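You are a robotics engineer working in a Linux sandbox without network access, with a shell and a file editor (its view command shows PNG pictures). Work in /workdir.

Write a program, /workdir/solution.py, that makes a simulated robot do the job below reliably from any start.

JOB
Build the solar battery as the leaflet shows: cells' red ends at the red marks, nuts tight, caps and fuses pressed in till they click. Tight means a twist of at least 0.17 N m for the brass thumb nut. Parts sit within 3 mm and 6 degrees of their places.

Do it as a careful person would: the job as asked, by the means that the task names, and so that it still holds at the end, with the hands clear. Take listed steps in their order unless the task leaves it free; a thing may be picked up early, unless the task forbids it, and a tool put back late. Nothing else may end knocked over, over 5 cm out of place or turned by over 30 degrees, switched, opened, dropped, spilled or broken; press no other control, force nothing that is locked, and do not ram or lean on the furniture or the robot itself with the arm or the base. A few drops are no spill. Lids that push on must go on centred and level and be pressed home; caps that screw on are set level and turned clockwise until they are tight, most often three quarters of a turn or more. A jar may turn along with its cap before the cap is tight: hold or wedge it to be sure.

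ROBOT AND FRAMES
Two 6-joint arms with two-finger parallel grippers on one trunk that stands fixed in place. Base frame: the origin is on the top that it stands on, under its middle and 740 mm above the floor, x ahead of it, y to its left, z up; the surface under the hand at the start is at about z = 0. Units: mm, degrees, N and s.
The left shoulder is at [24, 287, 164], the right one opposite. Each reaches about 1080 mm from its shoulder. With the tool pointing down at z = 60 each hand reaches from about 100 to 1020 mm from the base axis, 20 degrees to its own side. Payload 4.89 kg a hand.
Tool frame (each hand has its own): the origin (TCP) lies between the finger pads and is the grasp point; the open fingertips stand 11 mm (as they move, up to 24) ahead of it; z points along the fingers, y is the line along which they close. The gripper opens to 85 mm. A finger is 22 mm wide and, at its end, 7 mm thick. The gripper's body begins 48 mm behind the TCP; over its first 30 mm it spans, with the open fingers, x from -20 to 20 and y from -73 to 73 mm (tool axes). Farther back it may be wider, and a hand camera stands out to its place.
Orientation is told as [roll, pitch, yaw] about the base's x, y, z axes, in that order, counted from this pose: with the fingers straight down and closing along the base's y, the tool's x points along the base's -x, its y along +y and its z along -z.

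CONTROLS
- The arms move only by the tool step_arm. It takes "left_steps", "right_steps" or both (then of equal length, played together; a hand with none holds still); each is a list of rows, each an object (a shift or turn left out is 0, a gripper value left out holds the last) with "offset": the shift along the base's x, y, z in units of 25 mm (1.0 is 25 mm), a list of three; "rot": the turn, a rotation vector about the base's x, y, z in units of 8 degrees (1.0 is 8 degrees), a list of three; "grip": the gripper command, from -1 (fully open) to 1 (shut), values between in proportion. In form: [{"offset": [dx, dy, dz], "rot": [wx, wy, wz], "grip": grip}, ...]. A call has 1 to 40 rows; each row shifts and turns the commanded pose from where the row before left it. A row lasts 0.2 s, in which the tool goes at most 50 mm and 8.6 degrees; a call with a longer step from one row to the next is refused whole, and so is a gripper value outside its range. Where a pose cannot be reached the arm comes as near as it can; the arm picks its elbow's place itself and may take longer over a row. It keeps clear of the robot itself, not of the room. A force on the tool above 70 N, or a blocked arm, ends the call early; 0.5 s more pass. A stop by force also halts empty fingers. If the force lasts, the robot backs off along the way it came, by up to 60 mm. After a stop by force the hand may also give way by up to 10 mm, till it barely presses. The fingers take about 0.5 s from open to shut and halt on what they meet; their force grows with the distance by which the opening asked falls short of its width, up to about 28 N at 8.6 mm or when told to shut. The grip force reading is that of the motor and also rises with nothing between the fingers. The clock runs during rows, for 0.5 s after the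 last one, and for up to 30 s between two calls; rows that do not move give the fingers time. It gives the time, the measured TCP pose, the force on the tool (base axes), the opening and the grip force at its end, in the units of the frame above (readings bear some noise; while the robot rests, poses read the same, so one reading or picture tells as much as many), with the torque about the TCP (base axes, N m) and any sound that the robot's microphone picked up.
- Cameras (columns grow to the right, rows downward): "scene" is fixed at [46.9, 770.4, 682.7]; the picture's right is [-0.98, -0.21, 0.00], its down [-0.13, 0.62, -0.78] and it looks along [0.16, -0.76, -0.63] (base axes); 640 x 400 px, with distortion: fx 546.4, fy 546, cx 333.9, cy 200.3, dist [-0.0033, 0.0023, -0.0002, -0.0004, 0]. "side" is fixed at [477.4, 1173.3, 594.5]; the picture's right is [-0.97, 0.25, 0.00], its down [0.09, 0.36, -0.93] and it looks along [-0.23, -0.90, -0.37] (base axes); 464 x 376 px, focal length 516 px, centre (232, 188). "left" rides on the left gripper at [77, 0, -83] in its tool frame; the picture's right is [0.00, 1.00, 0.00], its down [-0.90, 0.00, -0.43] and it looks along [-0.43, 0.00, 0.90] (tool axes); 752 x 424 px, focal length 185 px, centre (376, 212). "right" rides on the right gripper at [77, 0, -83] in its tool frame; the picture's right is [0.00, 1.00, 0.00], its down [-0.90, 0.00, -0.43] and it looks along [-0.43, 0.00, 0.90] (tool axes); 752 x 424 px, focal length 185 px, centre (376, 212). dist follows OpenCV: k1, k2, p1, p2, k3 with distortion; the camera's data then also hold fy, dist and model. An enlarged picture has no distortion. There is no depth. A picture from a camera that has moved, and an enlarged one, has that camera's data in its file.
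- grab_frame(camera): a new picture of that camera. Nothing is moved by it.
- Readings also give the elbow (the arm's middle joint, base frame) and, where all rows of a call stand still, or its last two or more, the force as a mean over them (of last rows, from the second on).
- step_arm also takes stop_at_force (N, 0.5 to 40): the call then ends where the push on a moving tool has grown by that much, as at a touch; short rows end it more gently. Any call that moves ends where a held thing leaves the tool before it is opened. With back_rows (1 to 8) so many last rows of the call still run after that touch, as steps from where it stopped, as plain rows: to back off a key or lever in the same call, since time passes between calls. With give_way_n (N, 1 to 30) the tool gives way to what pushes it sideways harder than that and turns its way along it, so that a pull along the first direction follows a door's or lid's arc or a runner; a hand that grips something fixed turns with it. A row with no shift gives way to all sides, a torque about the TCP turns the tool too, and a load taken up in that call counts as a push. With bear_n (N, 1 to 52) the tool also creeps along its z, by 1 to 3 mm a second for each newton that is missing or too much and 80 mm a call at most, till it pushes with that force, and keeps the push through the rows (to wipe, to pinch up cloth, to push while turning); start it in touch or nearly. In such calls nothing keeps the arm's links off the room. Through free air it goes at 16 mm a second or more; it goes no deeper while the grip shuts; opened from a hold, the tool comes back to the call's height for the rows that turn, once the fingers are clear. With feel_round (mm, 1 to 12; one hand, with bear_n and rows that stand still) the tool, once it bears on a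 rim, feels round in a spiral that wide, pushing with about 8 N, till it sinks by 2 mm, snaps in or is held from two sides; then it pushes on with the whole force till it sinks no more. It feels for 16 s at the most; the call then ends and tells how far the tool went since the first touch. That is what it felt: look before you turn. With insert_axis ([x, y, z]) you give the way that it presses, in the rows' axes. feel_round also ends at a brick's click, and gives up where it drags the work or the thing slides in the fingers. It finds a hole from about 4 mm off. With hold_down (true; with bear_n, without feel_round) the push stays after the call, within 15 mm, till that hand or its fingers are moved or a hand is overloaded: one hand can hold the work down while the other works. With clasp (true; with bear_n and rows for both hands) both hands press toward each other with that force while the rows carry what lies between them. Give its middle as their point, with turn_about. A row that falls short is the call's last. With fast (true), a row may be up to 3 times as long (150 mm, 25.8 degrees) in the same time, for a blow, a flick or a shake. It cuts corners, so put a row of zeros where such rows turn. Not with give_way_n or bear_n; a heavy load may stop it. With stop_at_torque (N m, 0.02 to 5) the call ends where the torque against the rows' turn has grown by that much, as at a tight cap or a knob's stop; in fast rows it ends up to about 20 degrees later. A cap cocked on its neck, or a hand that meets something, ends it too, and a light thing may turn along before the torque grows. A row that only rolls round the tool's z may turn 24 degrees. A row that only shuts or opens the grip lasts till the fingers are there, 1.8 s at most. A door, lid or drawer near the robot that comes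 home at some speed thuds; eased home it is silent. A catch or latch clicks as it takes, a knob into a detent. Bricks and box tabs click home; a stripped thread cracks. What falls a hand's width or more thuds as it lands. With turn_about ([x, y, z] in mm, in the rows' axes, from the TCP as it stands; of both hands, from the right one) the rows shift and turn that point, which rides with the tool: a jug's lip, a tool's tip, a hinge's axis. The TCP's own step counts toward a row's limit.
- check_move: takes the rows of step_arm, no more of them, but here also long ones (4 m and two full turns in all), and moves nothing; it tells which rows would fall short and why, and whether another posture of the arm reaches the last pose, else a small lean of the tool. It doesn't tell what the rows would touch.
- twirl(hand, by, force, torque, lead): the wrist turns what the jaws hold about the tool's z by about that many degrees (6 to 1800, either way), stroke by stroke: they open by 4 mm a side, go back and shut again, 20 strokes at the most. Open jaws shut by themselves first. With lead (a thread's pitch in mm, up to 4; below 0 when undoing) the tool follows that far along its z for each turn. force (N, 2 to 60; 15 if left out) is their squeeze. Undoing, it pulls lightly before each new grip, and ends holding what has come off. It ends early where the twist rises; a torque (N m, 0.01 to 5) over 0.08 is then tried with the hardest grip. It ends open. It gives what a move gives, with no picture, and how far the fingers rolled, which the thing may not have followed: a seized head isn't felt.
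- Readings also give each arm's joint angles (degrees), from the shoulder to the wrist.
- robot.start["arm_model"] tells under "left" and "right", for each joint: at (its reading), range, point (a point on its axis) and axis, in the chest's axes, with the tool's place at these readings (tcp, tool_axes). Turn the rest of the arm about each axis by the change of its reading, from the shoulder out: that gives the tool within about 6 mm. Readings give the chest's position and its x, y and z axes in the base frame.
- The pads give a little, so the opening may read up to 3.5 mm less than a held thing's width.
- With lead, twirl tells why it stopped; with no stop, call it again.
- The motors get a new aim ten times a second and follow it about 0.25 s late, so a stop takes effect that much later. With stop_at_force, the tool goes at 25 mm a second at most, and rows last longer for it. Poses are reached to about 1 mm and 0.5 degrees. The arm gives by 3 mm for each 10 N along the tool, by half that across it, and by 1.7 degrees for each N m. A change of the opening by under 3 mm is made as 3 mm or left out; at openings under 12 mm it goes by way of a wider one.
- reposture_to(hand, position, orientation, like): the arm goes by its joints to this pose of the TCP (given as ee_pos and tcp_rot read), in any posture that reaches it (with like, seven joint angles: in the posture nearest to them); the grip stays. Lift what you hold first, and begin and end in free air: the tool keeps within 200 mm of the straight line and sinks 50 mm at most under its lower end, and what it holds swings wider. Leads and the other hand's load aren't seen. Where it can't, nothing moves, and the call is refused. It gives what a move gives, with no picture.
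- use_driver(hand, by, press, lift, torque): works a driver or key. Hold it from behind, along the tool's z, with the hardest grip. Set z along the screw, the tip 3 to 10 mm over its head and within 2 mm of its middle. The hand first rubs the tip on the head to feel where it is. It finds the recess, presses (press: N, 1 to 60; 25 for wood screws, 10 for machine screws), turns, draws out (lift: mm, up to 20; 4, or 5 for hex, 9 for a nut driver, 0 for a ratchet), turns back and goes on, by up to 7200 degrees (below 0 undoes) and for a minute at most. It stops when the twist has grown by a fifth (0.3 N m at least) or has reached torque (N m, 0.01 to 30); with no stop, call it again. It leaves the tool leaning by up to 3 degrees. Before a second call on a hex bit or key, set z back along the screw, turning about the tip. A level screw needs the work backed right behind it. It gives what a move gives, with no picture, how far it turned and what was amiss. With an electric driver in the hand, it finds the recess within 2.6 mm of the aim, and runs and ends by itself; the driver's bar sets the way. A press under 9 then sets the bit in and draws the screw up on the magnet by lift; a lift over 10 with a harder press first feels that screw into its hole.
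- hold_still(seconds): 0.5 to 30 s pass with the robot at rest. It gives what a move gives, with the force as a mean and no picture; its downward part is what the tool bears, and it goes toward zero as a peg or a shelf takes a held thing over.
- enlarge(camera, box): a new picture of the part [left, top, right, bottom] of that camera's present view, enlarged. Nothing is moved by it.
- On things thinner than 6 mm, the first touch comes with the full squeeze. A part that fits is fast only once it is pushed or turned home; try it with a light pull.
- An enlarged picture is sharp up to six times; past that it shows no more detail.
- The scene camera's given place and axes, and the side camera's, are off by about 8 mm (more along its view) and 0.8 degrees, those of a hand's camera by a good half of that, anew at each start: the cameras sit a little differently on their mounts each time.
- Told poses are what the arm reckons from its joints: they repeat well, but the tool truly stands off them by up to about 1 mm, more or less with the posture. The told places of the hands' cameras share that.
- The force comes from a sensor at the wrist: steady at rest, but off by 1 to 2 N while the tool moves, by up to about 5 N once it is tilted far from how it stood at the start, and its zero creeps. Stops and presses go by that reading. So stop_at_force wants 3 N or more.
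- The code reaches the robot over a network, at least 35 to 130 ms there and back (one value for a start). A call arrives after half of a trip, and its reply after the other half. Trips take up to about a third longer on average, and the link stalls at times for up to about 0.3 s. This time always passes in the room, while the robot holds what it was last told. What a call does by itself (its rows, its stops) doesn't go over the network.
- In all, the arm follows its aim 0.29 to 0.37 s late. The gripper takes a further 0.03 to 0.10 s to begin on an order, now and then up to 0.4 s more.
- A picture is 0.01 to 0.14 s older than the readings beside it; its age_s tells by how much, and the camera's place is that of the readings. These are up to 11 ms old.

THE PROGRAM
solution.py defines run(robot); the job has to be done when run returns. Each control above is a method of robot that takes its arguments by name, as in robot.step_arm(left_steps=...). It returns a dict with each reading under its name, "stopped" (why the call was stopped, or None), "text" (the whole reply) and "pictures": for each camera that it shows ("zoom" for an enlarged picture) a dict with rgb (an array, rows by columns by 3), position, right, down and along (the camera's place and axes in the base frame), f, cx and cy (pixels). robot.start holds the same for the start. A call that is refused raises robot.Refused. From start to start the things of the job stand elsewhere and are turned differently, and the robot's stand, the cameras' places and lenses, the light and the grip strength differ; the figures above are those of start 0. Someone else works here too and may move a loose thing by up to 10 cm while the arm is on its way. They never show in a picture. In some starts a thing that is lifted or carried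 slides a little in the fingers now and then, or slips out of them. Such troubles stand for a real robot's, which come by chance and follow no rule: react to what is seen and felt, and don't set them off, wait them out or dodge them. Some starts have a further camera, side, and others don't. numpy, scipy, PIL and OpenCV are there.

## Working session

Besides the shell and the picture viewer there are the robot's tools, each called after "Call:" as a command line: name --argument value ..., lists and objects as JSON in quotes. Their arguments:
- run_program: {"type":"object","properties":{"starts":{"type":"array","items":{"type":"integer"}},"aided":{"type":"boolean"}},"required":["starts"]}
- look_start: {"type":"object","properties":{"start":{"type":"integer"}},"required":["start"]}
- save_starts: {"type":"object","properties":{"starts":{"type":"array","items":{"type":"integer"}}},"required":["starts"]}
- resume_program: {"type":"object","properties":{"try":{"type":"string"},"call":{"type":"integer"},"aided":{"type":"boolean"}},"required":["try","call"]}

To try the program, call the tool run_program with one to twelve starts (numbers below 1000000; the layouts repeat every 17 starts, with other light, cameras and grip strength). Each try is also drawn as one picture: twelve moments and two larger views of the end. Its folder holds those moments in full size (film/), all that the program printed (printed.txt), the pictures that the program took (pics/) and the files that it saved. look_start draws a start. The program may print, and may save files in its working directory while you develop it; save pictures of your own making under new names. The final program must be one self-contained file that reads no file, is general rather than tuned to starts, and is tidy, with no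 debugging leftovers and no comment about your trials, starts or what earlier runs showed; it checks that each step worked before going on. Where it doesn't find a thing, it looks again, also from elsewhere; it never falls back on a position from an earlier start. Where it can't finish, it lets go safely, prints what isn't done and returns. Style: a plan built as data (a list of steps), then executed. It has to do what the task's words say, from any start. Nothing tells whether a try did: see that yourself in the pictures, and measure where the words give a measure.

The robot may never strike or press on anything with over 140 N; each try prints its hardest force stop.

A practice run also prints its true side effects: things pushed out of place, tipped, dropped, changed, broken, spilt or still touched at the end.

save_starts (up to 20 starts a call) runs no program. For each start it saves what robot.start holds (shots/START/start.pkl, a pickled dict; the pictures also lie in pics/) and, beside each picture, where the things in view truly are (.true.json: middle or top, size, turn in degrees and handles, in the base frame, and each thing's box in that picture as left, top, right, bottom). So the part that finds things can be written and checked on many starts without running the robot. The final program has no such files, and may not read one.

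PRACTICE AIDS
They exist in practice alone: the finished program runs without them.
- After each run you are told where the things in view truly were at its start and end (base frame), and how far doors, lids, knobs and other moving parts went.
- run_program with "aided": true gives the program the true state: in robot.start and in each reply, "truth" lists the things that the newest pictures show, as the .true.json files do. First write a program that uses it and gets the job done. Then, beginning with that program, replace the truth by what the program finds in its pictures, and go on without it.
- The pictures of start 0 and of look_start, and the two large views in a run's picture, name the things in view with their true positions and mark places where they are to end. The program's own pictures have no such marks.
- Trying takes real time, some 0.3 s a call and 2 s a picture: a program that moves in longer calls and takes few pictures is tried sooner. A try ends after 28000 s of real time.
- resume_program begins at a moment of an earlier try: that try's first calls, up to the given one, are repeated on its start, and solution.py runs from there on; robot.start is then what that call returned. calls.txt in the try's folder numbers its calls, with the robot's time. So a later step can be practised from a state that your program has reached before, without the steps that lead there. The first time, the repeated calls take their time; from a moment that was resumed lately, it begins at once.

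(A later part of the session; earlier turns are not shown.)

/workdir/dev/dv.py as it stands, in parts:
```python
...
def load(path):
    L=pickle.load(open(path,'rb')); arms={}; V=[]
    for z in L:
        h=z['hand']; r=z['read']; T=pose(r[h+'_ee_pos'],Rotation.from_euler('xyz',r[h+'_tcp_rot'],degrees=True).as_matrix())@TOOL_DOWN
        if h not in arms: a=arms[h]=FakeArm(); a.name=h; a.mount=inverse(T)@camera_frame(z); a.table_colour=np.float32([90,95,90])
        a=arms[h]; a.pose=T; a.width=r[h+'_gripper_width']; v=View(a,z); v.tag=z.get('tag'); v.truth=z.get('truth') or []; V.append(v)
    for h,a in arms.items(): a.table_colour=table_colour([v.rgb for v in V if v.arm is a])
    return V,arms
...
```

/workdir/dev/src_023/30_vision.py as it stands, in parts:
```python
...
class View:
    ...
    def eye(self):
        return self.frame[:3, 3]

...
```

```bash
cd /workdir && cat dev/src/60_job.py; cat dev/trace.py; cat dev/tr.py; cat dev/st.sh
```

```text
# ---------------------------------------------------------------- doing the job

class Job(Bench):
    """Carries out the steps of the plan."""
    ATTEMPTS = 14
    TIGHT = 0.25

    def __init__(self, robot):
        super().__init__(robot)
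        self.held = None

    @property
    def clicked(self):
        """Whether a click has been heard since the last part was picked up."""
        return any(arm.clicked for arm in self.arms)

    def install(self, step):
        """Tries until the step's part sits in its seat; tells whether it does."""
        for _ in range(self.ATTEMPTS):
            try:
                if self.attempt(step):
                    return True
            except Exception as trouble:
                print(f"{step.label}: {trouble}")
        return False

    def attempt(self, step):
        """Takes a part to the step's seat or, if it lies badly for that, to a better place; tells whether it is mounted."""
        fallen = self.put_back()
        if fallen:
            self.seek(step, fallen)
        if not any(thing.part is step.part for thing in self.loose):
            self.survey()
        candidates = [thing for thing in self.loose if thing.part is step.part]
        if not candidates:
            raise Trouble(f"no {step.part.name} is to be seen")
        thing = max(candidates, key=lambda each: each.support - each.tilt / 300 + self.on_base(each))
        self.room.mind(self.assembly + [Thing(step.part, self.seat(step))])
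        rough = self.surroundings(thing).to_seat(thing, self.seat(step), self.arms)
        thing = self.inspect(thing, rough.arm, thing.pose @ rough.grip) if rough else self.inspect(thing)
        error = self.misfit(step, thing)
        if norm(error[:2]) < 2.5 and error[2] < step.let_go and norm(error[3:]) < 6:
            return self.complete(step, thing, rough.arm if rough else self.arms[0])
        carry = self.choose(step, thing)
        if carry is None:
            self.drag(thing)
            return False
        self.pick(thing, carry)
        if carry.staged:
            self.set_down(carry.target)
            return False
        self.insert(step, thing, carry)
        return self.complete(step, thing, carry.arm)

    def choose(self, step, thing):
        """A carry to the seat or else one to the table that leads on to the seat; None if no grip reaches the thing."""
        around, seat = self.surroundings(thing), self.seat(step)
        direct = around.to_seat(thing, seat, self.arms)
        if direct and direct.cost < 5:
            return direct
        options = [(direct.cost - 4, direct)] if direct else []
        spots = self.table.free_spots(thing, self.parts(thing), seat[:3, 3])
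        as_it_lies = shift(*-thing.centre[:2], -thing.corners[:, 2].min()) @ thing.pose
        for rest in [resting(thing.part, up) for up in thing.part.rests[:2]] + [as_it_lies]:
            if rest is as_it_lies and options:
                break
            for carry in around.to_table(thing, rest, spots)[:5]:
                placed = Thing(thing.part, carry.target)
                onward = around.to_seat(placed, seat, self.arms)
                if onward or rest is as_it_lies or placed.rest < thing.rest:
                    options.append((carry.cost / 2 + (onward.cost if onward else 20), carry))
        return min(options, key=lambda option: option[0])[1] if options else None

    def drag(self, thing):
        """Draws a thing out of a tight spot with shut fingers bearing on its top."""
        way = self.surroundings(thing).to_open(thing)
        if way is None:
            thing.support -= 0.2
            raise Trouble(f"the {thing.part.name} can't be reached")
        arm, tool, move = way
        self.travel(arm, tool, opening=0)
        self.descend(arm, shift(z=8) @ tool, 6)
        arm.lower(shift(z=-4) @ tool, 4, 1.5)
        arm.shunned.append((tool, 1.5))
        arm.bear(7, 1)
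        arm.bear(7, norm(move) / 15, move)
        thing.pose = shift(*move) @ thing.pose

    def pick(self, thing, carry):
        arm = carry.arm
        self.travel(arm, thing.pose @ carry.grip, opening=carry.opening)
        tool = thing.pose @ carry.grip
        clear = 15 + thing.corners[:, 2].max() - tip_height(tool, carry.opening)
        self.descend(arm, shift(z=clear) @ tool, 8)
        view, others = arm.picture(thing.corners), self.parts(thing)
        if hidden(inner_points(thing), arm, arm.pose, others + [view.hand]) < 0.4:
            if not fit([thing], [view], others, (2, 2, 0.2, 0.5, 0.5, 2), (2.5, 1.5), view.frame[:3, :3]):
                raise Trouble(f"the {thing.part.name} has been moved")
        tool = thing.pose @ carry.grip
        self.descend(arm, tool, 6, slack=2)
        arm.grip(0)
        slip = step_between(inverse(carry.grip), inverse(arm.pose) @ thing.pose)
        carry.grip = inverse(moved(inverse(carry.grip), slip * [1, 0, 1, 0, 1, 0]))
        if not -3.5 < arm.width - carry.width < 2.5:
            arm.shunned.append((tool, 1.5))
            arm.grip(carry.opening)
            raise Trouble(f"the jaws didn't get hold of the {thing.part.name}")
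        self.held = (thing, carry, thing.pose)
        for each in self.arms:
            each.clicked = False

    def descend(self, arm, tool, force, slack=0.0):
        """Goes down to a pose where nothing should be in the way."""
        if tool[2, 3] < arm.aim[2, 3] and arm.lower(tool, force, 5) and arm.pose[2, 3] - tool[2, 3] > slack:
            arm.shunned.append((tool, 1.5))
            raise Trouble(f"the {arm.name} hand met something on its way down")

    def carry_to(self, target):
        """Takes the held thing to the clear height over a pose."""
        thing, carry, _ = self.held
        thing.pose = carry.arm.pose @ inverse(carry.grip)
        try:
            self.travel(carry.arm, target @ carry.grip, thing)
        finally:
            thing.pose = carry.arm.pose @ inverse(carry.grip)
        if not carry.holds:
            raise Trouble(f"the {thing.part.name} slipped out")

    def release(self):
        thing, carry, _ = self.held
        thing.pose = carry.arm.pose @ inverse(carry.grip)
        carry.arm.grip(carry.width + Surroundings.RELEASE)
        self.held = None

    def set_down(self, target):
        _, carry, _ = self.held
        self.carry_to(target)
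        carry.arm.lower(shift(z=12) @ target @ carry.grip, 8, 5)
        carry.arm.lower(shift(z=-3) @ target @ carry.grip, 4, 1.5)
        self.release()

    def put_back(self):
        """Empties the hand, if it can by putting what it holds back where it came from; else gives the thing that it lost."""
        if not self.held:
            return None
        thing, carry, origin = self.held
        with contextlib.suppress(Trouble):
            if carry.holds:
                return self.set_down(origin)
        with contextlib.suppress(Trouble):
            if carry.holds:
                carry.arm.lower(shift(z=-thing.corners[:, 2].min()) @ carry.arm.aim, 6, 5)
        self.release()
        return thing

    def seek(self, step, thing):
        """Looks for a fallen part in its seat and round where it fell; failing that, calls for a fresh survey."""
        fall = self.surroundings(thing).close_up(thing.centre).headroom(edge_points(thing))[0].min()
        thing.pose = shift(z=-fall) @ thing.pose
        with contextlib.suppress(Trouble):
            if norm(self.misfit(step, thing)[:2]) < 20:
                self.check(step, thing)
        try:
            self.inspect(thing)
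        except Trouble:
            self.loose = []

    def line_up(self, step, thing, carry):
        """Looks at the held part over its seat; gives the tool's pose that would seat it."""
        arm, spin = carry.arm, pose(rotation=(inverse(self.seat(step)) @ carry.target)[:3, :3])
        places = [shift(*side * step.aside * (carry.target @ carry.grip)[:3, 1]) @ carry.target for side in (1, -1)]
        self.carry_to(min(places, key=lambda each: self.room.strain(arm, (shift(z=60) @ each @ carry.grip)[None])[0]))
        seated = Thing(thing.part, carry.target)
        view = arm.picture(np.vstack([seated.corners, thing.corners]), 45 if thing.part.radius < 100 else 5)
        if not self.follow_base([view], thing):
            self.loose = []
            raise Trouble("the base has been moved")
        firm, slid = Thing(thing.part, thing.pose), Thing(thing.part, thing.pose)
        fit([firm], [view], self.parts(thing), (0.4, 0.2, 0.25, 0.2, 0.4, 0.2), (1.5, 1, 1), arm.pose[:3, :3])
        fit([slid], [view], self.parts(thing), (2, 0.2, 2, 0.3, 5, 0.3), (5, 3, 1.5, 1), arm.pose[:3, :3])
        best = slid if slid.support > firm.support + 0.12 else firm
        thing.pose, thing.support = best.pose, best.support
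        if best.support < LIKELY:
            raise Trouble(f"the {thing.part.name} has slid in the fingers")
        carry.grip = inverse(thing.pose) @ arm.pose
        carry.target = self.seat(step) @ spin
        if step.aside:
            self.carry_to(carry.target)
        return carry.target @ carry.grip

    def insert(self, step, thing, carry):
        """Puts the held part into its seat, feeling round for it if need be, and lets go."""
        arm, weight = carry.arm, 8 if thing.part is CELL else 4
        hops = [radius * np.array([np.cos(spin), np.sin(spin)]) for radius, count in ((0, 1), (0.9, 6), (1.8, 9))
                for spin in np.linspace(0, 2 * np.pi, count, endpoint=False)]
        heights = []
        for some in (hops[:1], hops + hops[:1]):
            tool = self.line_up(step, thing, carry)
            self.descend(arm, shift(z=step.entry + 4) @ tool, 10, slack=4)
            for hop in some:
                arm.move([shift(*hop, step.entry + 4) @ tool], pace=8)
                arm.lower(shift(*hop, -1) @ tool, weight, 1.5)
                heights.append(arm.pose[2, 3] - tool[2, 3])
                rim = np.median(heights)
                if 1.5 < heights[-1] < max((step.entry + step.let_go) / 2, step.entry - 4, rim - 2.5):
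                    arm.bear(15, 2, give_way_n=3)
                if arm.pose[2, 3] - tool[2, 3] < step.let_go + np.clip(rim - step.entry - 0.5, 0, 3):
                    return self.release()
                arm.move([shift(z=4) @ arm.pose])
                if arm.reading("ft_force")[2] < -weight - 4:
                    return self.release()
        raise Trouble(f"the {thing.part.name} doesn't go in")

    def complete(self, step, thing, arm):
        """Tightens or presses the part as the step asks, and checks that it sits."""
        for _ in range(3):
            firm = {"tighten": self.tighten, "press": self.press}.get(step.finish, lambda *_: True)(step, thing, arm)
            error = self.check(step, thing, arm)
            if norm(error[:2]) > 2.5 or norm(error[3:]) > 10:
                break
            if firm and abs(error[2]) < 2 and norm(error[3:]) < 5:
                self.loose.remove(thing)
                self.mounted[step] = thing
                return True
            if not step.finish:
                self.press(step, thing, arm)
        raise Trouble(f"the {thing.part.name} doesn't sit right")

    def nearest_seat(self, step, thing):
        """The step's seat, turned as the thing is if its symmetry allows."""
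        spins = self.seat(step) @ turns_of(step.part)
        return spins[np.argmax(spins[:, :3, 0] @ thing.pose[:3, 0])]

    def misfit(self, step, thing):
        """The shift and turn by which the thing is off its seat."""
        return step_between(self.nearest_seat(step, thing), thing.pose) * [1, 1, 1, 1, 1, thing.part.symmetry < ROUND]

    def check(self, step, thing, arm=None):
        """Looks at a part that should be in its seat; gives how far it is from there."""
        views = self.look(thing, 45 if thing.part.radius < 100 else 5, arm)
        self.follow_base(views)
        others, seat = self.parts(thing), self.nearest_seat(step, thing)
        best = Thing(thing.part, seat)
        fit([best], views, others, (0.6, 0.6, 0.4, 0.05, 0.05, 1), (2, 1.5, 1))
        raised = [Thing(thing.part, shift(z=share * step.entry) @ seat) for share in (0.3, 0.65, 1)]
        for each in raised:
            fit([each], views, others, (3, 3, 3, 4, 4, 4))
        best = max([best] + [each for each in raised if each.support > best.support + 0.1], key=standing)
        if best.support < (LIKELY if step.finish else SURE):
            raise Trouble(f"the {thing.part.name} isn't in its seat")
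        thing.pose, thing.support = best.pose, best.support
        return self.misfit(step, thing)

    def stand_over(self, point, arm, opening, turning):
        """Brings a hand to just above a point; gives the arm and its pose with the fingertips at the point.

        turning: the hand must be upright and free to roll.
        """
        around = self.surroundings()
        tools = pokes(point, opening, (0,) if turning else (0, -15, 15))
        options = []
        for each in self.arms:
            costs = around.arm_cost(each, tools)
            rolls = each.posture(np.vstack([tools, each.aim[None]]))[0][:, 3]
            blocked = np.mean(np.isinf(costs[abs(rolls[:-1]) < 160])) * turning
            costs = costs + leans(tools) / 15 + abs(rolls[:-1] - rolls[-1]) / 200 + 2 * (each is not arm) + 20 * blocked
            options.append((costs.min(), each, tools[costs.argmin()]))
        cost, arm, tool = min(options, key=lambda option: option[0])
        if np.isinf(cost):
            raise Trouble("no hand can get there")
        self.travel(arm, tool, opening=opening)
        if turning:
            self.make_way(arm, tools)
        return arm, tool

    def press(self, step, thing, arm):
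        """Presses the part down with shut fingers; tells whether it has clicked."""
        if not self.clicked:
            arm, tool = self.stand_over(self.seat(step)[:3, 3] * [1, 1, 0] + thing.corners[:, 2].max() * Z, arm, 0, False)
            arm.lower(shift(z=-step.entry) @ tool, 5)
            for force in (30, 52) if step.finish else (15,):
                if not self.clicked:
                    arm.bear(force, 2.5)
            arm.move([shift(z=15) @ tool], pace=10)
        return self.clicked

    def tighten(self, step, thing, arm):
        """Runs the nut down its stud, with the fingertips staying above the busbar; tells whether it has come tight."""
        lowest = self.seat(step)[:3, 3] + 11.5 * Z
        spare = max(thing.corners[:, 2].max() - 6.5 - lowest[2], 0)
        arm, tool = self.stand_over(lowest, arm, 34, True)
        self.descend(arm, shift(z=spare) @ tool, 6, slack=2)
        for _ in range(4):
            if arm.twirl(self.TIGHT, lead=float(np.clip(spare / 3, 0.1, 1))):
                return True
            spare, roll = max(spare - 2.7, 0), step_between(np.eye(4), inverse(tool) @ arm.pose)[5]
            arm.move([shift(z=spare) @ tool @ turn(Z, roll)])
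        return False

    def withdraw(self):
        """Empties the hands and takes them up and away from the work."""
        with contextlib.suppress(Trouble):
            self.put_back()
        for arm in self.arms:
            if not any(arm.is_at(stand) for stand in self.room.stands[arm]):
                with contextlib.suppress(Trouble):
                    self.travel(arm, self.room.stands[arm][0], parking=True)


def run(robot):
    job = Job(robot)
    remaining = list(PLAN)
    while remaining and job.install(remaining[0]):
        remaining.pop(0)
    job.withdraw()
    print("Not done: " + ", ".join(step.label for step in remaining) if remaining else "The battery is built.")


# ================================================================ dev tracer (not part of the final program)
import pickle, time, traceback, os
_T = {'views': [], 'events': [], 'calls': 0, 't0': time.time(), 'job': None}
_log = open('trace.txt', 'w')
def P(*a, out=False):
    line = ' '.join(np.array2string(np.round(x, 1), separator=',', suppress_small=True).replace(' ', '') if isinstance(x, np.ndarray) else f'{x:.2f}' if isinstance(x, (float, np.floating)) else str(x) for x in a)
    _log.write(f"[c{_T['calls']} v{len(_T['views'])}] {line}\n"); _log.flush()
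    if out: print(f"[c{_T['calls']}] " + line)
def D(t): return f"{t.part.name}({t.centre[0]:.1f},{t.centre[1]:.1f},{t.centre[2]:.1f} t{t.tilt:.0f} y{np.degrees(np.arctan2(t.pose[1,0],t.pose[0,0])):.0f} q{t.support:.2f})"
def _world():
    j = _T['job']
    return dict(base=j.base and j.base.pose, mounted=[(s.label, t.part.name, t.pose) for s, t in j.mounted.items()], loose=[(t.part.name, t.pose, t.support) for t in j.loose],
                mounts={a.name: a.mount for a in j.arms}, colours={a.name: a.table_colour for a in j.arms}, shunned={a.name: list(a.shunned) for a in j.arms},
                fixtures=[(t.part.name, [(s.colour, s.centre, s.half) for s in t.part.solids], t.pose) for t in j.table.fixtures] if j.table else [], sides=j.room.sides, span=j.span,
                calls=_T['calls'], nviews=len(_T['views']))
def _dump(): pickle.dump({k: _T[k] for k in ('views', 'events')}, open('trace.pkl', 'wb'))
def _wrap(cls, name, after=None, before=None):
    f = getattr(cls, name)
    def g(self, *a, **k):
        if before: before(self, *a, **k)
        t = time.process_time()
        try: r = f(self, *a, **k)
        except Trouble as e:
            P('  !', name, e); raise
        except Exception:
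            if name == 'attempt': P('EXC', traceback.format_exc()[-1200:], out=True)
            raise
        finally:
            if cls is not Arm: _T['events'].append((name, _world()))
        if after: after(self, r, time.process_time() - t, *a, **k)
        return r
    setattr(cls, name, g)
_view_init = View.__init__
def _vi(self, arm, picture):
    _view_init(self, arm, picture); _T['calls'] += 1
    _T['views'].append(dict(call=_T['calls'], hand=arm.name, tool=self.tool, width=arm.width, f=picture['f'], cx=picture['cx'], cy=picture['cy'], world=_world(), by=traceback.extract_stack()[-3].name,
                            told=inverse(arm.pose) @ camera_frame(picture)))
View.__init__ = _vi
def _called(arm, r, t, control, **k):
    _T['calls'] += 1; r = arm.reply; n = arm.name
    extra = [l.replace('the force on the tool changed by as much as was asked', 'FORCE')[:170] for l in r['text'].split('\n') if not l.startswith(('left_', 'right_', 'chest', 'clock', 'left joints', 'right joints'))]
    opts = {a: b for a, b in k.items() if not a.endswith('steps') and a not in ('insert_axis', 'hand')}
    P('    ', n[0], control[:5], len(k.get(n + '_steps', [])), opts or '', np.array(r[n + '_ee_pos']), np.array(r[n + '_tcp_rot']), 'F', np.array(r[n + '_ft_force']), 'w', r[n + '_gripper_width'], *extra)
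_wrap(Arm, 'call', _called)
_wrap(Arm, 'reaches', lambda a, r, t, tools: (_T.update(calls=_T['calls'] + 1), r or P('  refused', a.name, tools[-1][:3, 3], a.robot.check_move(**{a.name + '_steps': a.rows(tools, 4000, 360)})['text'][:200], _T.update(calls=_T['calls'] + 1))))
_wrap(Job, 'survey', lambda j, r, t: P('survey', f'cpu{t:.0f}', D(j.base), 'back', j.table.back, len(j.table.fixtures), '\n   ' + '\n   '.join(D(x) for x in j.loose)))
_wrap(Job, 'calibrate', lambda j, r, t, a: P('calibrate', a.name, a.calibrated, step_between([v for v in _T['views'] if v['hand'] == a.name][0]['told'], a.mount) * 1, D(j.base)))
_wrap(Job, 'attempt', lambda j, r, t, s: (P('attempt done', r, f'cpu{t:.0f}'), _dump()), lambda j, s: (P('==', s.label), _dump()))
_wrap(Job, 'inspect', lambda j, r, t, th, *a: P('  inspect', D(th), '->', D(r), f'cpu{t:.1f}'))
_wrap(Job, 'choose', lambda j, r, t, s, th: P('  choose None') if r is None else P('  choose', r.arm.name, 'cost', r.cost, 'staged' * r.staged, 'lean', float(leans(th.pose @ r.grip)), float(leans(r.target @ r.grip)), 'open', r.opening, 'to', r.target[:3, 3], f'cpu{t:.1f}'))
_wrap(Job, 'pick', lambda j, r, t, th, c: P('  picked', D(th), 'w', c.arm.width))
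def _pre_line(j, s, th, c): _T['grip'], _T['base'] = c.grip, j.base.pose
_wrap(Job, 'line_up', lambda j, r, t, s, th, c: P('  line_up base', step_between(_T['base'], j.base.pose), j.base.support, 'inhand', step_between(inverse(_T['grip']), inverse(c.grip)), th.support, 'tool', r[:3, 3]), _pre_line)
_wrap(Job, 'check', lambda j, r, t, s, th, a=None: P('  check', r, th.support, 'base', step_between(_T['base'], j.base.pose), j.base.support), lambda j, *a: _T.update(base=j.base.pose))
_wrap(Job, 'drag', lambda j, r, t, th: P('  drag', r, D(th), f'cpu{t:.1f}'))
_wrap(Job, 'seek', lambda j, r, t, s, th: P('  seek done', len(j.loose)), lambda j, s, th: P('  seek', D(th)))
_rng = None
_carry_to, _move = Job.carry_to, Arm.move
def _ct(j, target):
    global _rng
    if 'DEV_DROP' in globals() and not _T.get('recovering'):
        _rng = _rng or np.random.default_rng(int(abs(j.base.pose[0, 3]) * 1e4))
        key = (len(j.mounted), 'n')
        if _T.get(key, 0) < 2 and _rng.random() < DEV_DROP: _T['drop'] = True; _T[key] = _T.get(key, 0) + 1
    try: return _carry_to(j, target)
    finally: _T['drop'] = False
def _mv(arm, tools, **k):
    if _T.get('drop') and k.get('pace') == 30 and _T['job'].held and _T['job'].held[1].arm is arm:
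        _T['drop'] = False
        rows = arm.rows(tools, 30, 8.2); left = np.cumsum([25 * norm(np.array(r['offset'])) for r in rows][::-1])[::-1]
        at = left[0] * _rng.random() if _rng.random() < 0.6 else min(left[0], 140) * _rng.random()
        cut = int(np.clip((left > at).sum(), 1, len(rows) - 1)); rows = rows[:cut + 2]
        rows[cut - 1]['grip'] = grip_command(arm.width + 12)
        P('  INJECT', at, left[0])
        for i in range(0, len(rows), 40): arm.step(rows[i:i + 40])
        arm.aim, arm.landings = arm.pose, 1
        arm.grip(0)
        raise Trouble('what was held has slipped out')
    return _move(arm, tools, **k)
Job.carry_to, Arm.move = _ct, _mv
_recover, _install = Job.put_back, Job.install
def _rec(j):
    _T['recovering'] = True
    try: return _recover(j)
    finally: _T['recovering'] = False
def _ins(j, s):
    r = _install(j, s)
    if not r and 'DEV_DROP' in globals(): P('FAILED', s.label, out=True); j.put_back(); return s.part is not CELL
    return r
Job.put_back, Job.install = _rec, _ins
_run, _init = run, Job.__init__
def _ji(self, robot): _T['job'] = self; _init(self, robot)
Job.__init__ = _ji
def run(robot):
    if 'DEV_STEPS' in globals(): PLAN[:] = [PLAN[i] for i in DEV_STEPS]
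    try: _run(robot)
    except BaseException:
        P(traceback.format_exc()[-1500:], out=True)
    finally:
        _dump(); import resource
        P('real', round(time.time() - _T['t0']), 'cpu', round(time.process_time()), 'MB', resource.getrusage(resource.RUSAGE_SELF).ru_maxrss // 1024, 'robot', max(a.reply['clock'] for a in _T['job'].arms), out=True)
"""load traces: R=Run('014_start0'); R.view(i); R.world(i) -> assembly, loose"""
from dv import *
PARTS={p.name:p for p in sum(FAMILIES,(BASE,))}
class FakeRobot: pass
class OffArm(Arm): pose=None; width=85
def off_arm(h,start):
    r=FakeRobot(); r.start=pickle.load(open(f'/workdir/shots/{start%17}/start.pkl','rb')); a=Arm(r,h); p=a.pose; a.__class__=OffArm; a.pose=p; return a
class Run:
    def __init__(s,name):
        s.dir='/workdir/runs/'+name; d=pickle.load(open(s.dir+'/trace.pkl','rb')); s.V,s.E=d['views'],d['events']
        s.files=sorted(glob.glob(s.dir+'/pics/*_zoom.png'),key=lambda f:int(f.split('/')[-1].split('_')[0]))[-len(s.V):]
        w=s.E[-1][1]; s.arms={}
        for h in('left','right'): a=s.arms[h]=off_arm(h,int(name.split('start')[1].split('_')[0])); a.mount=w['mounts'][h]; a.table_colour=w['colours'][h]
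    def view(s,i):
        d=s.V[i]; a=s.arms[d['hand']]; a.pose=d['tool']; a.width=d['width']
        v=View(a,dict(rgb=np.ascontiguousarray(cv2.imread(s.files[i])[...,::-1]),f=d['f'],cx=d['cx'],cy=d['cy'])); v.by=d['by']; return v
    def things(s,w):
        A=([Thing(BASE,w['base'])] if w['base'] is not None else [])+[Thing(PARTS[n],p) for _,n,p in w['mounted']]
        return A,[Thing(PARTS[n],p,q) for n,p,q in w['loose']]
    def before(s,i): return s.things(s.V[i]['world'])
    def after(s,i):
        return s.things(next((w for n,w in s.E if w['nviews']>i),s.E[-1][1]))
def show(R,idx,cols=2,k=1,over=True,out='/workdir/view/m.png',scale=1):
    ims=[]
    for i in idx:
        v=R.view(i); A,L=R.after(i); ims.append(draw(v,A+L if over else [],k))
    mont(ims,cols,out,scale,[f'{i} {R.V[i]["by"]} {R.V[i]["hand"]}' for i in idx])
def off_job(R,w):
    """a Job as it stood in the world w of a trace"""
    r=FakeRobot(); r.start=pickle.load(open(f'/workdir/shots/{int(R.dir.split("start")[-1].split("_")[0])%17}/start.pkl','rb')); j=Job(r)
    for a in j.arms: a.mount=w['mounts'][a.name]; a.table_colour=w['colours'][a.name]
    A,j.loose=R.things(w); j.base=A[0]; j.mounted={next(s for s in PLAN if s.label==l):t for (l,_,_),t in zip(w['mounted'],A[1:])}
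    V=[]
    for i,v in enumerate(R.V):
        if v['by']!='sweep': break
        V.append(R.view(i))
    j.table=Table(V); j.room.sides=w['sides']; j.room.mind(A); return j
if __name__=='__main__':
    a=sys.argv; show(Run(a[1]),[int(i) for i in a[2].split(',')],int(a[3]),1,len(a)<6,scale=float(a[4]) if len(a)>4 else 1)
#!/bin/sh
# st.sh RUN [from-pattern] : trace without calls/survey lists
grep -v '^\[[^]]*\]      ' /workdir/runs/$1/trace.txt | grep -v '^   \|attempt done True\|! attempt' | sed -n "/${2:-c0}/,\$p" | cut -c1-${3:-190}
```

```bash
cd /workdir && grep -n "stopped" runs/025_start13/trace.txt | head -8 | cut -c1-330; echo; grep -n "stopped" runs/025_start16/trace.txt | head -8 | cut -c1-330; ls runs/025_start13; python3 - <<'E'
import pickle
for s in (13,16):
    d=pickle.load(open(f'/workdir/shots/{s}/start.pkl','rb'))
    print(s,{k:v['position'] for k,v in d['pictures'].items()}, d['right_ee_pos'], d['left_ee_pos'])
E
```

```text
126:[c172 v49]      l step_ 22 {'stop_at_force': 8} [259.3,-75.2,101.4] [0.,0.,81.6] F [-0.6,0.,-5.5] w 33.80 stopped in row 22 (left hand): FORCE; the commanded pose now lies on the row's line, as far along as the tool got
232:[c293 v75]      l step_ 12 {'stop_at_force': 4} [400.9,522.,60.7] [-0.1,-59.9,-30.] F [0.6,0.2,-6.5] w 76.00 stopped in row 12 (left hand): FORCE; the commanded pose now lies on the row's line, as far along as the tool got
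249:[c312 v78]      l step_ 10 {'stop_at_force': 4} [399.8,483.3,77.3] [-0.1,-60.1,90.1] F [-2.,-0.6,-4.9] w 33.80 stopped in row 10 (left hand): FORCE; the commanded pose now lies on the row's line, as far along as the tool got
290:[c356 v87]      l step_ 22 {'stop_at_force': 8} [362.6,-93.1,124.3] [-0.4,2.1,-98.6] F [-0.3,0.5,-5.2] w 33.80 stopped in row 8 (left hand): FORCE; the commanded pose now lies on the row's line, as far along as the tool got
297:[c364 v88]      l step_ 22 {'stop_at_force': 8} [362.1,-93.,124.3] [-0.3,1.4,-98.6] F [-0.9,-0.3,-5.3] w 33.80 stopped in row 8 (left hand): FORCE; the commanded pose now lies on the row's line, as far along as the tool got
300:[c367 v88]      l step_ 22 {'stop_at_force': 8} [363.,-93.,124.] [-0.2,1.9,-98.7] F [-0.3,0.1,-5.1] w 33.80 stopped in row 8 (left hand): FORCE; the commanded pose now lies on the row's line, as far along as the tool got
303:[c370 v88]      l step_ 22 {'stop_at_force': 8} [362.7,-91.6,124.3] [-0.2,1.5,-98.2] F [0.,0.7,-5.2] w 33.80 stopped in row 8 (left hand): FORCE; the commanded pose now lies on the row's line, as far along as the tool got
306:[c373 v88]      l step_ 22 {'stop_at_force': 8} [361.9,-92.3,123.9] [-0.2,1.8,-98.6] F [-0.5,0.,-5.3] w 33.80 stopped in row 8 (left hand): FORCE; the commanded pose now lies on the row's line, as far along as the tool got

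262:[c352 v88]      r step_ 9 {'stop_at_force': 4} [424.7,-193.4,49.2] [-0.2,0.,-0.1] F [-1.1,0.,1.8] w 0.00 stopped in row 9 (right hand): FORCE; the commanded pose now lies on the row's line, as far along as the tool got
288:[c378 v92]      r step_ 8 {'stop_at_force': 4} [434.,-153.3,47.5] [-0.1,0.,-0.1] F [-1.2,0.2,1.5] w 0.00 stopped in row 8 (right hand): FORCE; the commanded pose now lies on the row's line, as far along as the tool got
341:[c444 v106]      l step_ 9 {'stop_at_force': 4} [449.7,-84.,41.9] [0.1,0.2,90.2] F [1.1,0.3,1.2] w 0.00 stopped in row 9 (left hand): FORCE; the commanded pose now lies on the row's line, as far along as the tool got
355:[c459 v108]      r step_ 9 {'stop_at_force': 4} [431.5,-113.4,41.6] [0.1,-0.1,15.1] F [-0.7,0.4,1.5] w 0.00 stopped in row 9 (right hand): FORCE; the commanded pose now lies on the row's line, as far along as the tool got
369:[c474 v110]      l step_ 9 {'stop_at_force': 4} [412.9,-93.,42.] [0.2,-0.1,0.1] F [0.1,-0.1,1.] w 0.00 stopped in row 9 (left hand): FORCE; the commanded pose now lies on the row's line, as far along as the tool got
394:[c502 v115]      l step_ 8 {'stop_at_force': 4} [426.4,-112.,42.] [0.1,-0.2,-179.8] F [0.8,-0.4,1.3] w 0.00 stopped in row 7 (left hand): FORCE; the commanded pose now lies on the row's line, as far along as the tool got
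464:[c592 v139]      l step_ 13 {'stop_at_force': 4} [364.2,-127.7,115.2] [0.,0.6,-88.3] F [0.5,0.5,1.] w 18.80 stopped in row 13 (left hand): FORCE; the commanded pose now lies on the row's line, as far along as the tool got
529:[c670 v156]      r step_ 7 {'stop_at_force': 6} [310.7,-69.2,116.9] [1.1,-29.9,-9.6] F [0.1,-1.7,1.7] w 40.00 stopped in row 7 (right hand): FORCE; the commanded pose now lies on the row's line, as far along as the tool got
calls.txt
film
film.png
pics
printed.txt
solution.py
trace.pkl
trace.txt
13 {'scene': array([-187.2, -491.4,  965. ]), 'right': array([ 556.9, -393.9,  377.6]), 'left': array([474.8, 110.5, 410.7]), 'side': array([ -15.1, 1222.7,  484.9])} [633.7, -394.1, 293.6] [550.2, 110.3, 328.2]
16 {'scene': array([ 279.9, -820.6,  726.5]), 'right': array([ 524.5, -294.7,  402.3]), 'left': array([510. , 161.3, 403.1]), 'side': array([ 88.9, 786.6, 516.4])} [601.3, -294.6, 318.4] [587.9, 162.1, 320.4]
```

```bash
cd /workdir && for s in 13 16; do n=$(grep -n "stopped" runs/025_start$s/trace.txt | grep -v FORCE | grep -v "twist" | head -1 | cut -d: -f1); echo "== $s line $n"; sed -n "$((n-10)),$((n+7))p" runs/025_start$s/trace.txt | cut -c1-260; done
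```

```text
== 13 line 410
[c478 v100]      r step_ 12  [432.6,136.2,162.3] [-0.1,0.,-29.9] F [0.9,-0.5,-0.1] w 85.00
[c481 v101]      r step_ 12  [286.1,107.6,163.1] [0.2,0.,-29.9] F [0.8,-0.8,-0.5] w 85.00
[c482 v102]   inspect red busbar(326.6,145.1,10.6 t0 y20 q0.77) -> red busbar(325.7,144.4,12.2 t0 y20 q0.90) cpu0.7
[c482 v102]   choose right cost 0.95  lean 0.04 0.04 open 35.00 to [228.,-104.6,88.1] cpu0.3
[c484 v102]      r step_ 12  [325.6,144.7,147.3] [0.,0.,20.4] F [0.6,-0.4,-0.2] w 34.90
[c485 v102]      r step_ 19 {'stop_at_force': 8} [325.4,145.,55.9] [0.,0.,20.3] F [0.6,-0.4,0.] w 34.90
[c487 v103]      r step_ 5 {'stop_at_force': 6} [325.1,144.1,34.4] [-0.7,0.2,20.3] F [0.9,-0.4,0.1] w 34.90
[c488 v103]      r step_ 1  [325.,144.3,34.8] [-0.7,0.2,20.3] F [0.7,-0.9,1.2] w 18.70
[c488 v103]   picked red busbar(325.2,144.1,11.8 t0 y20 q0.80) w 18.70
[c489 v103]      r step_ 6  [324.8,143.9,151.7] [-0.7,0.2,20.3] F [0.4,-0.5,-0.6] w 18.70
[c491 v103]      r step_ 12  [245.,-78.5,152.3] [0.4,-0.2,-4.5] F [0.6,-1.1,-0.4] w 0.00 stopped in row 11 (right hand): the held thing left the tool; the commanded pose is now the measured one
[c491 v103]   ! line_up what was held has slipped out
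[c491 v103]   ! attempt what was held has slipped out
[c491 v103] == red busbar
[c492 v103]      r step_ 1  [245.,-78.5,152.2] [0.3,-0.1,-4.5] F [0.7,-0.7,0.] w 24.10
[c492 v103]   seek red busbar(245.3,-78.4,129.3 t0 y-5 q0.80)
[c494 v103]      r step_ 24  [341.4,-707.5,269.8] [0.,-0.1,-32.8] F [0.7,-0.5,0.] w 24.10
[c496 v103]      l step_ 30  [275.7,-166.,171.7] [0.2,0.2,-90.1] F [-0.3,0.1,0.] w 85.30
== 16 line 558
[c691 v161]   inspect orange busbar(326.4,-71.3,93.8 t89 y-98 q0.58) -> orange busbar(326.4,-71.3,94.0 t90 y-98 q0.55) cpu4.2
[c691 v161]   choose right cost 2.25 staged lean 0.76 0.76 open 26.00 to [136.1,-76.9,9.7] cpu3.9
[c693 v161]      l step_ 26  [341.6,707.5,271.1] [0.,0.,32.4] F [0.4,-0.3,0.1] w 85.20
[c695 v161]      r step_ 18  [325.8,-71.9,150.] [-0.2,0.6,-98.] F [-1.1,-0.7,0.8] w 26.00
[c696 v161]      r step_ 2 {'stop_at_force': 8} [326.2,-71.3,143.1] [-0.2,0.7,-98.] F [-1.3,0.1,1.1] w 26.00
[c698 v162]      r step_ 6 {'stop_at_force': 6} [326.2,-71.,114.4] [-0.2,0.4,-98.] F [-1.1,-0.3,1.5] w 26.00
[c699 v162]      r step_ 1  [326.1,-71.,114.2] [-0.2,0.3,-98.] F [-1.5,-0.7,1.1] w 10.00
[c699 v162]   picked orange busbar(326.0,-71.2,94.0 t90 y-98 q0.78) w 10.00
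[c700 v162]      r step_ 2  [326.,-71.1,153.6] [-0.2,0.3,-98.] F [-1.2,-0.2,0.1] w 10.00
[c702 v162]      r step_ 24  [139.9,-80.2,153.6] [0.,0.8,51.8] F [-0.8,0.,0.4] w 10.00
[c703 v162]      r step_ 23 {'stop_at_force': 8} [139.9,-79.7,86.9] [0.,0.8,51.7] F [-1.,-0.3,0.9] w 0.00 stopped in row 15 (right hand): the held thing left the tool; the commanded pose is now the measured one
[c703 v162]   ! attempt what was held has slipped out
[c703 v162] == first orange busbar
[c704 v162]      r step_ 1  [140.,-79.7,86.7] [0.,0.8,51.7] F [-1.3,-0.4,1.3] w 14.80
[c704 v162]   seek orange busbar(140.0,-79.6,66.7 t90 y52 q0.78)
[c705 v162]      r step_ 4  [139.8,-79.8,146.9] [0.,0.7,51.7] F [-1.,-0.3,0.8] w 14.80
[c707 v162]      r step_ 12  [201.2,8.,159.7] [0.,0.1,30.] F [-1.3,-0.1,0.6] w 85.20
[c710 v163]      r step_ 12  [152.1,-133.1,159.9] [0.1,0.,29.9] F [-1.1,0.,0.6] w 85.20
```

```bash
cd /workdir && for s in 13 16; do n=$(grep -n "on its way$" runs/025_start$s/trace.txt | head -1 | cut -d: -f1); echo "== $s line $n"; sed -n "$((n-8)),$((n+5))p" runs/025_start$s/trace.txt | cut -c1-300; done
```

```text
== 13 line 1588
   thumb nut(74.6,159.6,8.5 t0 y28 q0.85)
   thumb nut(262.0,194.7,14.3 t0 y34 q0.76)
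   thumb nut(102.1,-166.1,11.0 t0 y10 q0.83)
   thumb nut(252.1,368.4,14.7 t0 y3 q0.79)
   yellow fuse(275.2,-116.1,83.0 t23 y172 q0.54)
   black cap(282.9,-99.1,81.7 t90 y-100 q0.50)
   black cap(234.1,-53.9,15.2 t90 y-86 q0.53)
[c2096 v510]      r step_ 13  [438.5,-42.4,394.9] [0.,0.4,0.] F [-0.4,-1.6,0.6] w 85.30 the right forearm leant on something, up to 33 N stops so far: 1 stopped in row 5 (right hand): the arm was blocked; the commanded pose is now the measured one
[c2096 v510]   ! inspect the right hand was stopped on its way
[c2096 v510]   ! attempt the right hand was stopped on its way
[c2096 v510] == yellow fuse
[c2097 v510]      r step_ 10  [438.2,-42.8,394.4] [-0.1,0.8,0.] F [0.,-1.5,0.1] w 85.30 the right forearm leant on something, up to 57 N hardest press of base, trunk or arm so far: 49 N stops so far: 2 stopped in row 2 (right hand): the arm was blocked (forearm on something outside); the commanded p
[c2097 v510]   ! inspect the right hand was stopped on its way
[c2097 v510]   ! attempt the right hand was stopped on its way
== 16 line 1722
   thumb nut(170.3,274.5,8.9 t0 y-26 q0.75)
   thumb nut(430.8,35.5,11.1 t180 y23 q0.77)
   red cap(385.2,-108.9,10.7 t90 y-87 q0.75)
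   black cap(406.2,-125.7,12.5 t180 y-22 q0.62)
   black cap(246.3,-719.7,20.4 t102 y-125 q0.55)
[c2331 v613]   ! attempt no yellow fuse is to be seen
[c2331 v613] == yellow fuse
[c2332 v613]      r step_ 40  [436.8,-87.3,380.7] [-0.3,0.7,-14.9] F [-2.4,-1.7,-0.7] w 85.20 the right forearm leant on something, up to 119 N hardest press of base, trunk or arm so far: 92 N stops so far: 1 stopped in row 5 (right hand): the arm was blocked; the commanded pose is now the measured 
[c2332 v613]   ! survey the right hand was stopped on its way
[c2332 v613]   ! attempt the right hand was stopped on its way
[c2332 v613] == yellow fuse
[c2333 v613]      r step_ 40  [436.2,-87.3,393.1] [-0.3,0.6,-14.9] F [-2.8,-1.1,-1.] w 85.20 the right forearm leant on something, up to 39 N hardest press of base, trunk or arm so far: 92 N stops so far: 2 stopped in row 3 (right hand): the arm was blocked (forearm on something outside); the comman
[c2333 v613]   ! survey the right hand was stopped on its way
[c2333 v613]   ! attempt the right hand was stopped on its way
```

```bash
cd /workdir && for s in 13 16; do n=$(grep -n "leant" runs/025_start$s/trace.txt | head -1 | cut -d: -f1); echo "== $s line $n"; head -$n runs/025_start$s/trace.txt | grep '^\[[^]]*\]      ' | tail -6 | cut -c1-150; done; tail -3 runs/025_start13/calls.txt | cut -c1-300
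```

```text
== 13 line 1587
[c2084 v507]      r step_ 12  [439.9,-268.5,335.4] [0.2,0.3,-0.2] F [-0.6,-1.6,0.9] w 85.30
[c2087 v508]      l step_ 12  [342.5,707.7,296.1] [0.2,0.,32.7] F [-0.2,0.3,-0.4] w 85.30
[c2089 v508]      r step_ 12  [338.8,-42.1,335.1] [-0.1,9.8,0.] F [0.1,-1.3,0.7] w 85.30
[c2092 v509]      l step_ 12  [342.4,707.8,296.1] [0.2,0.,32.7] F [0.,0.2,-0.2] w 85.30
[c2094 v509]      r step_ 12  [439.4,-42.2,334.7] [0.1,0.3,0.] F [-0.1,-1.2,0.8] w 85.30
[c2096 v510]      r step_ 13  [438.5,-42.4,394.9] [0.,0.4,0.] F [-0.4,-1.6,0.6] w 85.30 the right forearm leant on something, up to 33 N stops so far:
== 16 line 1721
[c2318 v608]      r step_ 12  [440.1,-394.7,334.6] [0.1,0.4,-15.1] F [-2.7,-1.,-0.8] w 85.20
[c2321 v609]      r step_ 12  [339.6,-300.6,334.] [-0.2,9.9,-14.9] F [-2.8,-0.9,-1.4] w 85.20
[c2324 v610]      r step_ 12  [440.2,-300.7,334.2] [0.,0.,-14.9] F [-2.9,-1.,-0.8] w 85.20
[c2327 v611]      r step_ 12  [340.,-86.4,334.1] [0.1,10.,-15.] F [-2.9,-0.9,-1.3] w 85.20
[c2330 v612]      r step_ 12  [439.4,-86.3,334.7] [0.1,0.1,-15.] F [-3.2,-0.9,-1.1] w 85.20
[c2332 v613]      r step_ 40  [436.8,-87.3,380.7] [-0.3,0.7,-14.9] F [-2.4,-1.7,-0.7] w 85.20 the right forearm leant on something, up to 119 N hardes
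2117 4136.3 s step_arm
2118 4138.8 s step_arm
2119 4139.8 s step_arm
```

View /workdir/runs/025_start16/film.png

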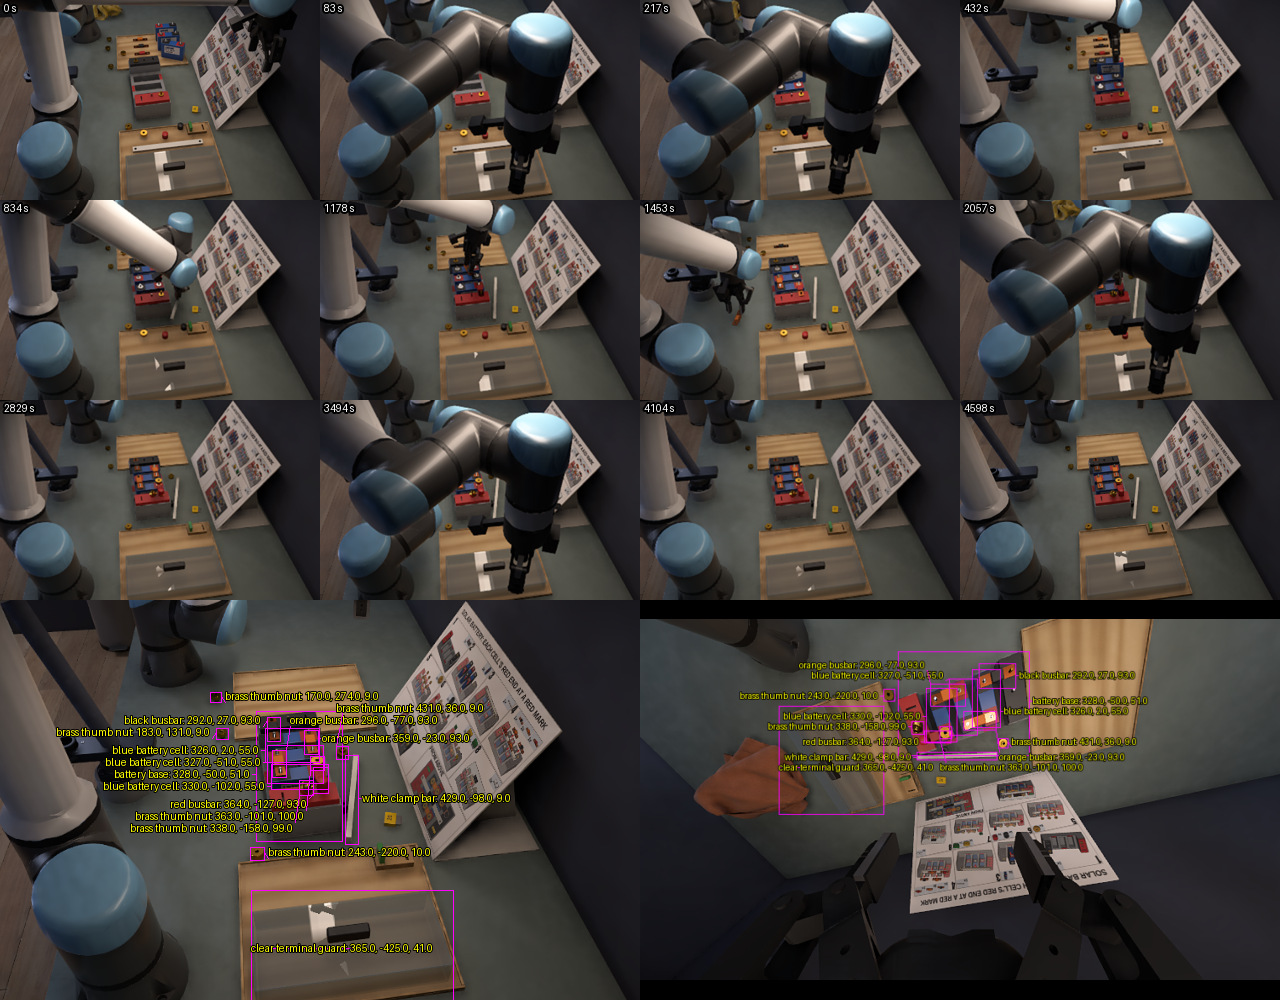

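```bash
cd /workdir && sed -n '1573,1586p' runs/025_start13/trace.txt | cut -c1-120; echo; sed -n '1706,1718p' runs/025_start16/trace.txt | cut -c1-120; cd dev; python3 - <<'E'
import pickle, numpy as np, glob
for s in range(17):
    d=pickle.load(open(f'/workdir/shots/{s}/start.pkl','rb'))
    print(s, np.round(d['pictures']['scene']['position']), d['right_ee_pos'], d['left_ee_pos'])
E
```

```text
[c2089 v508]      r step_ 12  [338.8,-42.1,335.1] [-0.1,9.8,0.] F [0.1,-1.3,0.7] w 85.30
[c2092 v509]      l step_ 12  [342.4,707.8,296.1] [0.2,0.,32.7] F [0.,0.2,-0.2] w 85.30
[c2094 v509]      r step_ 12  [439.4,-42.2,334.7] [0.1,0.3,0.] F [-0.1,-1.2,0.8] w 85.30
[c2095 v510] survey cpu46 base(309.2,-65.8,236.7 t4 y-79 q0.00) back 544.00 3 
   guard(364.0,-424.7,37.1 t0 y-0 q0.79)
   clamp bar(307.0,-77.4,79.1 t0 y171 q0.60)
   thumb nut(305.3,-267.8,14.7 t0 y4 q0.83)
   thumb nut(74.6,159.6,8.5 t0 y28 q0.85)
   thumb nut(262.0,194.7,14.3 t0 y34 q0.76)
   thumb nut(102.1,-166.1,11.0 t0 y10 q0.83)
   thumb nut(252.1,368.4,14.7 t0 y3 q0.79)
   yellow fuse(275.2,-116.1,83.0 t23 y172 q0.54)
   black cap(282.9,-99.1,81.7 t90 y-100 q0.50)
   black cap(234.1,-53.9,15.2 t90 y-86 q0.53)

[c2324 v610]      r step_ 12  [440.2,-300.7,334.2] [0.,0.,-14.9] F [-2.9,-1.,-0.8] w 85.20
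[c2327 v611]      r step_ 12  [340.,-86.4,334.1] [0.1,10.,-15.] F [-2.9,-0.9,-1.3] w 85.20
[c2330 v612]      r step_ 12  [439.4,-86.3,334.7] [0.1,0.1,-15.] F [-3.2,-0.9,-1.1] w 85.20
[c2331 v613] survey cpu92 base(-1214.7,-140.2,98.7 t86 y3 q0.66) back 452.00 3 
   guard(365.0,-424.8,40.5 t0 y-0 q0.70)
   clamp bar(432.0,-98.5,13.8 t0 y77 q0.45)
   thumb nut(183.5,131.0,9.3 t0 y-8 q0.74)
   thumb nut(243.6,-218.8,10.4 t0 y-7 q0.74)
   thumb nut(170.3,274.5,8.9 t0 y-26 q0.75)
   thumb nut(430.8,35.5,11.1 t180 y23 q0.77)
   red cap(385.2,-108.9,10.7 t90 y-87 q0.75)
   black cap(406.2,-125.7,12.5 t180 y-22 q0.62)
   black cap(246.3,-719.7,20.4 t102 y-125 q0.55)
0 [ 47. 770. 683.] [542.9, -386.5, 361.9] [539.8, 153.7, 282.4]
1 [ 122. -441. 1235.] [474.2, 24.2, 312.0] [207.8, 922.8, 291.7]
2 [181. 795. 661.] [573.9, -361.0, 299.7] [551.4, 104.3, 302.5]
3 [ 247. -831.  766.] [512.0, -315.6, 320.0] [532.6, 175.9, 354.6]
4 [  -3. -844.  755.] [520.4, -305.8, 336.0] [535.0, 169.8, 331.0]
5 [  25. -109. 1129.] [547.6, -118.4, 296.1] [649.3, 435.5, 284.9]
6 [  76. 1088.  818.] [549.3, -369.3, 375.6] [543.0, 140.3, 353.1]
7 [-92.  23. 839.] [474.1, 24.8, 324.5] [350.9, 889.3, 303.3]
8 [  68.  -73. 1123.] [588.0, -375.5, 269.7] [609.0, 123.1, 275.1]
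9 [  76. -373. 1065.] [548.8, -328.1, 318.0] [554.7, 80.9, 332.7]
10 [  72. -821.  760.] [573.2, -424.8, 347.8] [545.8, 130.9, 309.6]
11 [ 148.  822. 1166.] [459.6, -389.6, 342.1] [541.2, 147.7, 355.6]
12 [ 176. -614.  953.] [517.4, -316.9, 356.8] [602.1, 225.6, 351.9]
13 [-187. -491.  965.] [633.7, -394.1, 293.6] [550.2, 110.3, 328.2]
14 [  43.  -27. 1087.] [557.5, -66.3, 313.2] [496.6, 413.7, 330.9]
15 [  27. -230. 1116.] [490.3, -388.8, 310.3] [546.0, 129.6, 314.4]
16 [ 280. -821.  726.] [601.3, -294.6, 318.4] [587.9, 162.1, 320.4]
```

```bash
cd /workdir && python3 - <<'E'
import re,glob,numpy as np
rows=[]
for f in glob.glob('runs/02[2-5]_*/trace.txt'):
    for l in open(f):
        m=re.match(r'\[c\d+ v\d+\]      ([lr]) step_ .*? \[([-\d.,]+)\] \[([-\d.,]+)\] F',l)
        if m:
            p=[float(x) for x in m.group(2).split(',')]
            if p[2]>345: rows.append((p[2],p[0],p[1],m.group(1),f.split('/')[1],'leant' in l))
rows.sort(reverse=True)
seen=set()
for r in rows:
    k=(r[4],round(r[1]/40),round(r[2]/40))
    if k not in seen: seen.add(k); print(r)
E
grep -l "leant" runs/0*/trace.txt
```

```text
(445.6, 341.2, 706.4, 'l', '025_start16', True)
(440.6, 341.7, 707.2, 'l', '025_start13', True)
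(397.0, 407.8, 187.3, 'l', '025_start3', True)
(394.9, 438.5, -42.4, 'r', '025_start13', True)
(393.6, 438.9, -90.7, 'r', '025_start3', True)
(393.1, 436.2, -87.3, 'r', '025_start16', True)
runs/022_start103/trace.txt
runs/025_start13/trace.txt
runs/025_start16/trace.txt
runs/025_start3/trace.txt
```

```bash
cd /workdir/dev && cat > t37.py <<'E'
import pickle,glob,numpy as np,sys
for f in sorted(glob.glob(f'/workdir/runs/{sys.argv[1]}/trace.pkl')):
    E=pickle.load(open(f,'rb'))['events']
    errs=[(w['calls'],len(w['mounted']),abs(w['base'][:3,:3].T@w['base'][:3,:3]-np.eye(3)).max()) for n,w in E if w['base'] is not None]
    bad=next((e for e in errs if e[2]>2e-3),None)
    print(f.split('/')[-2],'last',errs[-1][0],'%.1e'%errs[-1][2],'first bad',bad and bad[:2])
E
python3 t37.py '02[35]_*'
```

```text
023_start120 last 667 1.2e-03 first bad None
023_start121 last 842 2.7e-03 first bad (842, 18)
023_start123 last 931 1.6e-02 first bad (921, 18)
023_start124 last 780 6.0e-03 first bad (780, 18)
023_start125 last 745 1.2e-03 first bad None
023_start127 last 852 2.5e-02 first bad (827, 18)
023_start128 last 725 1.6e-03 first bad None
023_start129 last 705 3.9e-04 first bad None
023_start131 last 692 2.4e-05 first bad None
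023_start132 last 803 5.8e-04 first bad None
023_start133 last 331 2.6e-11 first bad None
023_start134 last 723 1.1e-03 first bad None
025_start0 last 306 3.9e-15 first bad None
025_start10 last 928 9.4e-10 first bad None
025_start11 last 1059 3.5e-10 first bad None
025_start13 last 2117 2.1e+01 first bad (1739, 10)
025_start16 last 2333 2.5e+05 first bad (1851, 9)
025_start2 last 1269 5.0e-05 first bad None
025_start3 last 2057 1.3e+03 first bad (1672, 12)
025_start4 last 457 1.1e-11 first bad None
025_start6 last 2222 2.9e-01 first bad (1942, 11)
025_start7 last 436 1.3e-12 first bad None
025_start8 last 1713 2.4e-01 first bad (1433, 12)
025_start9 last 565 2.7e-15 first bad None
```

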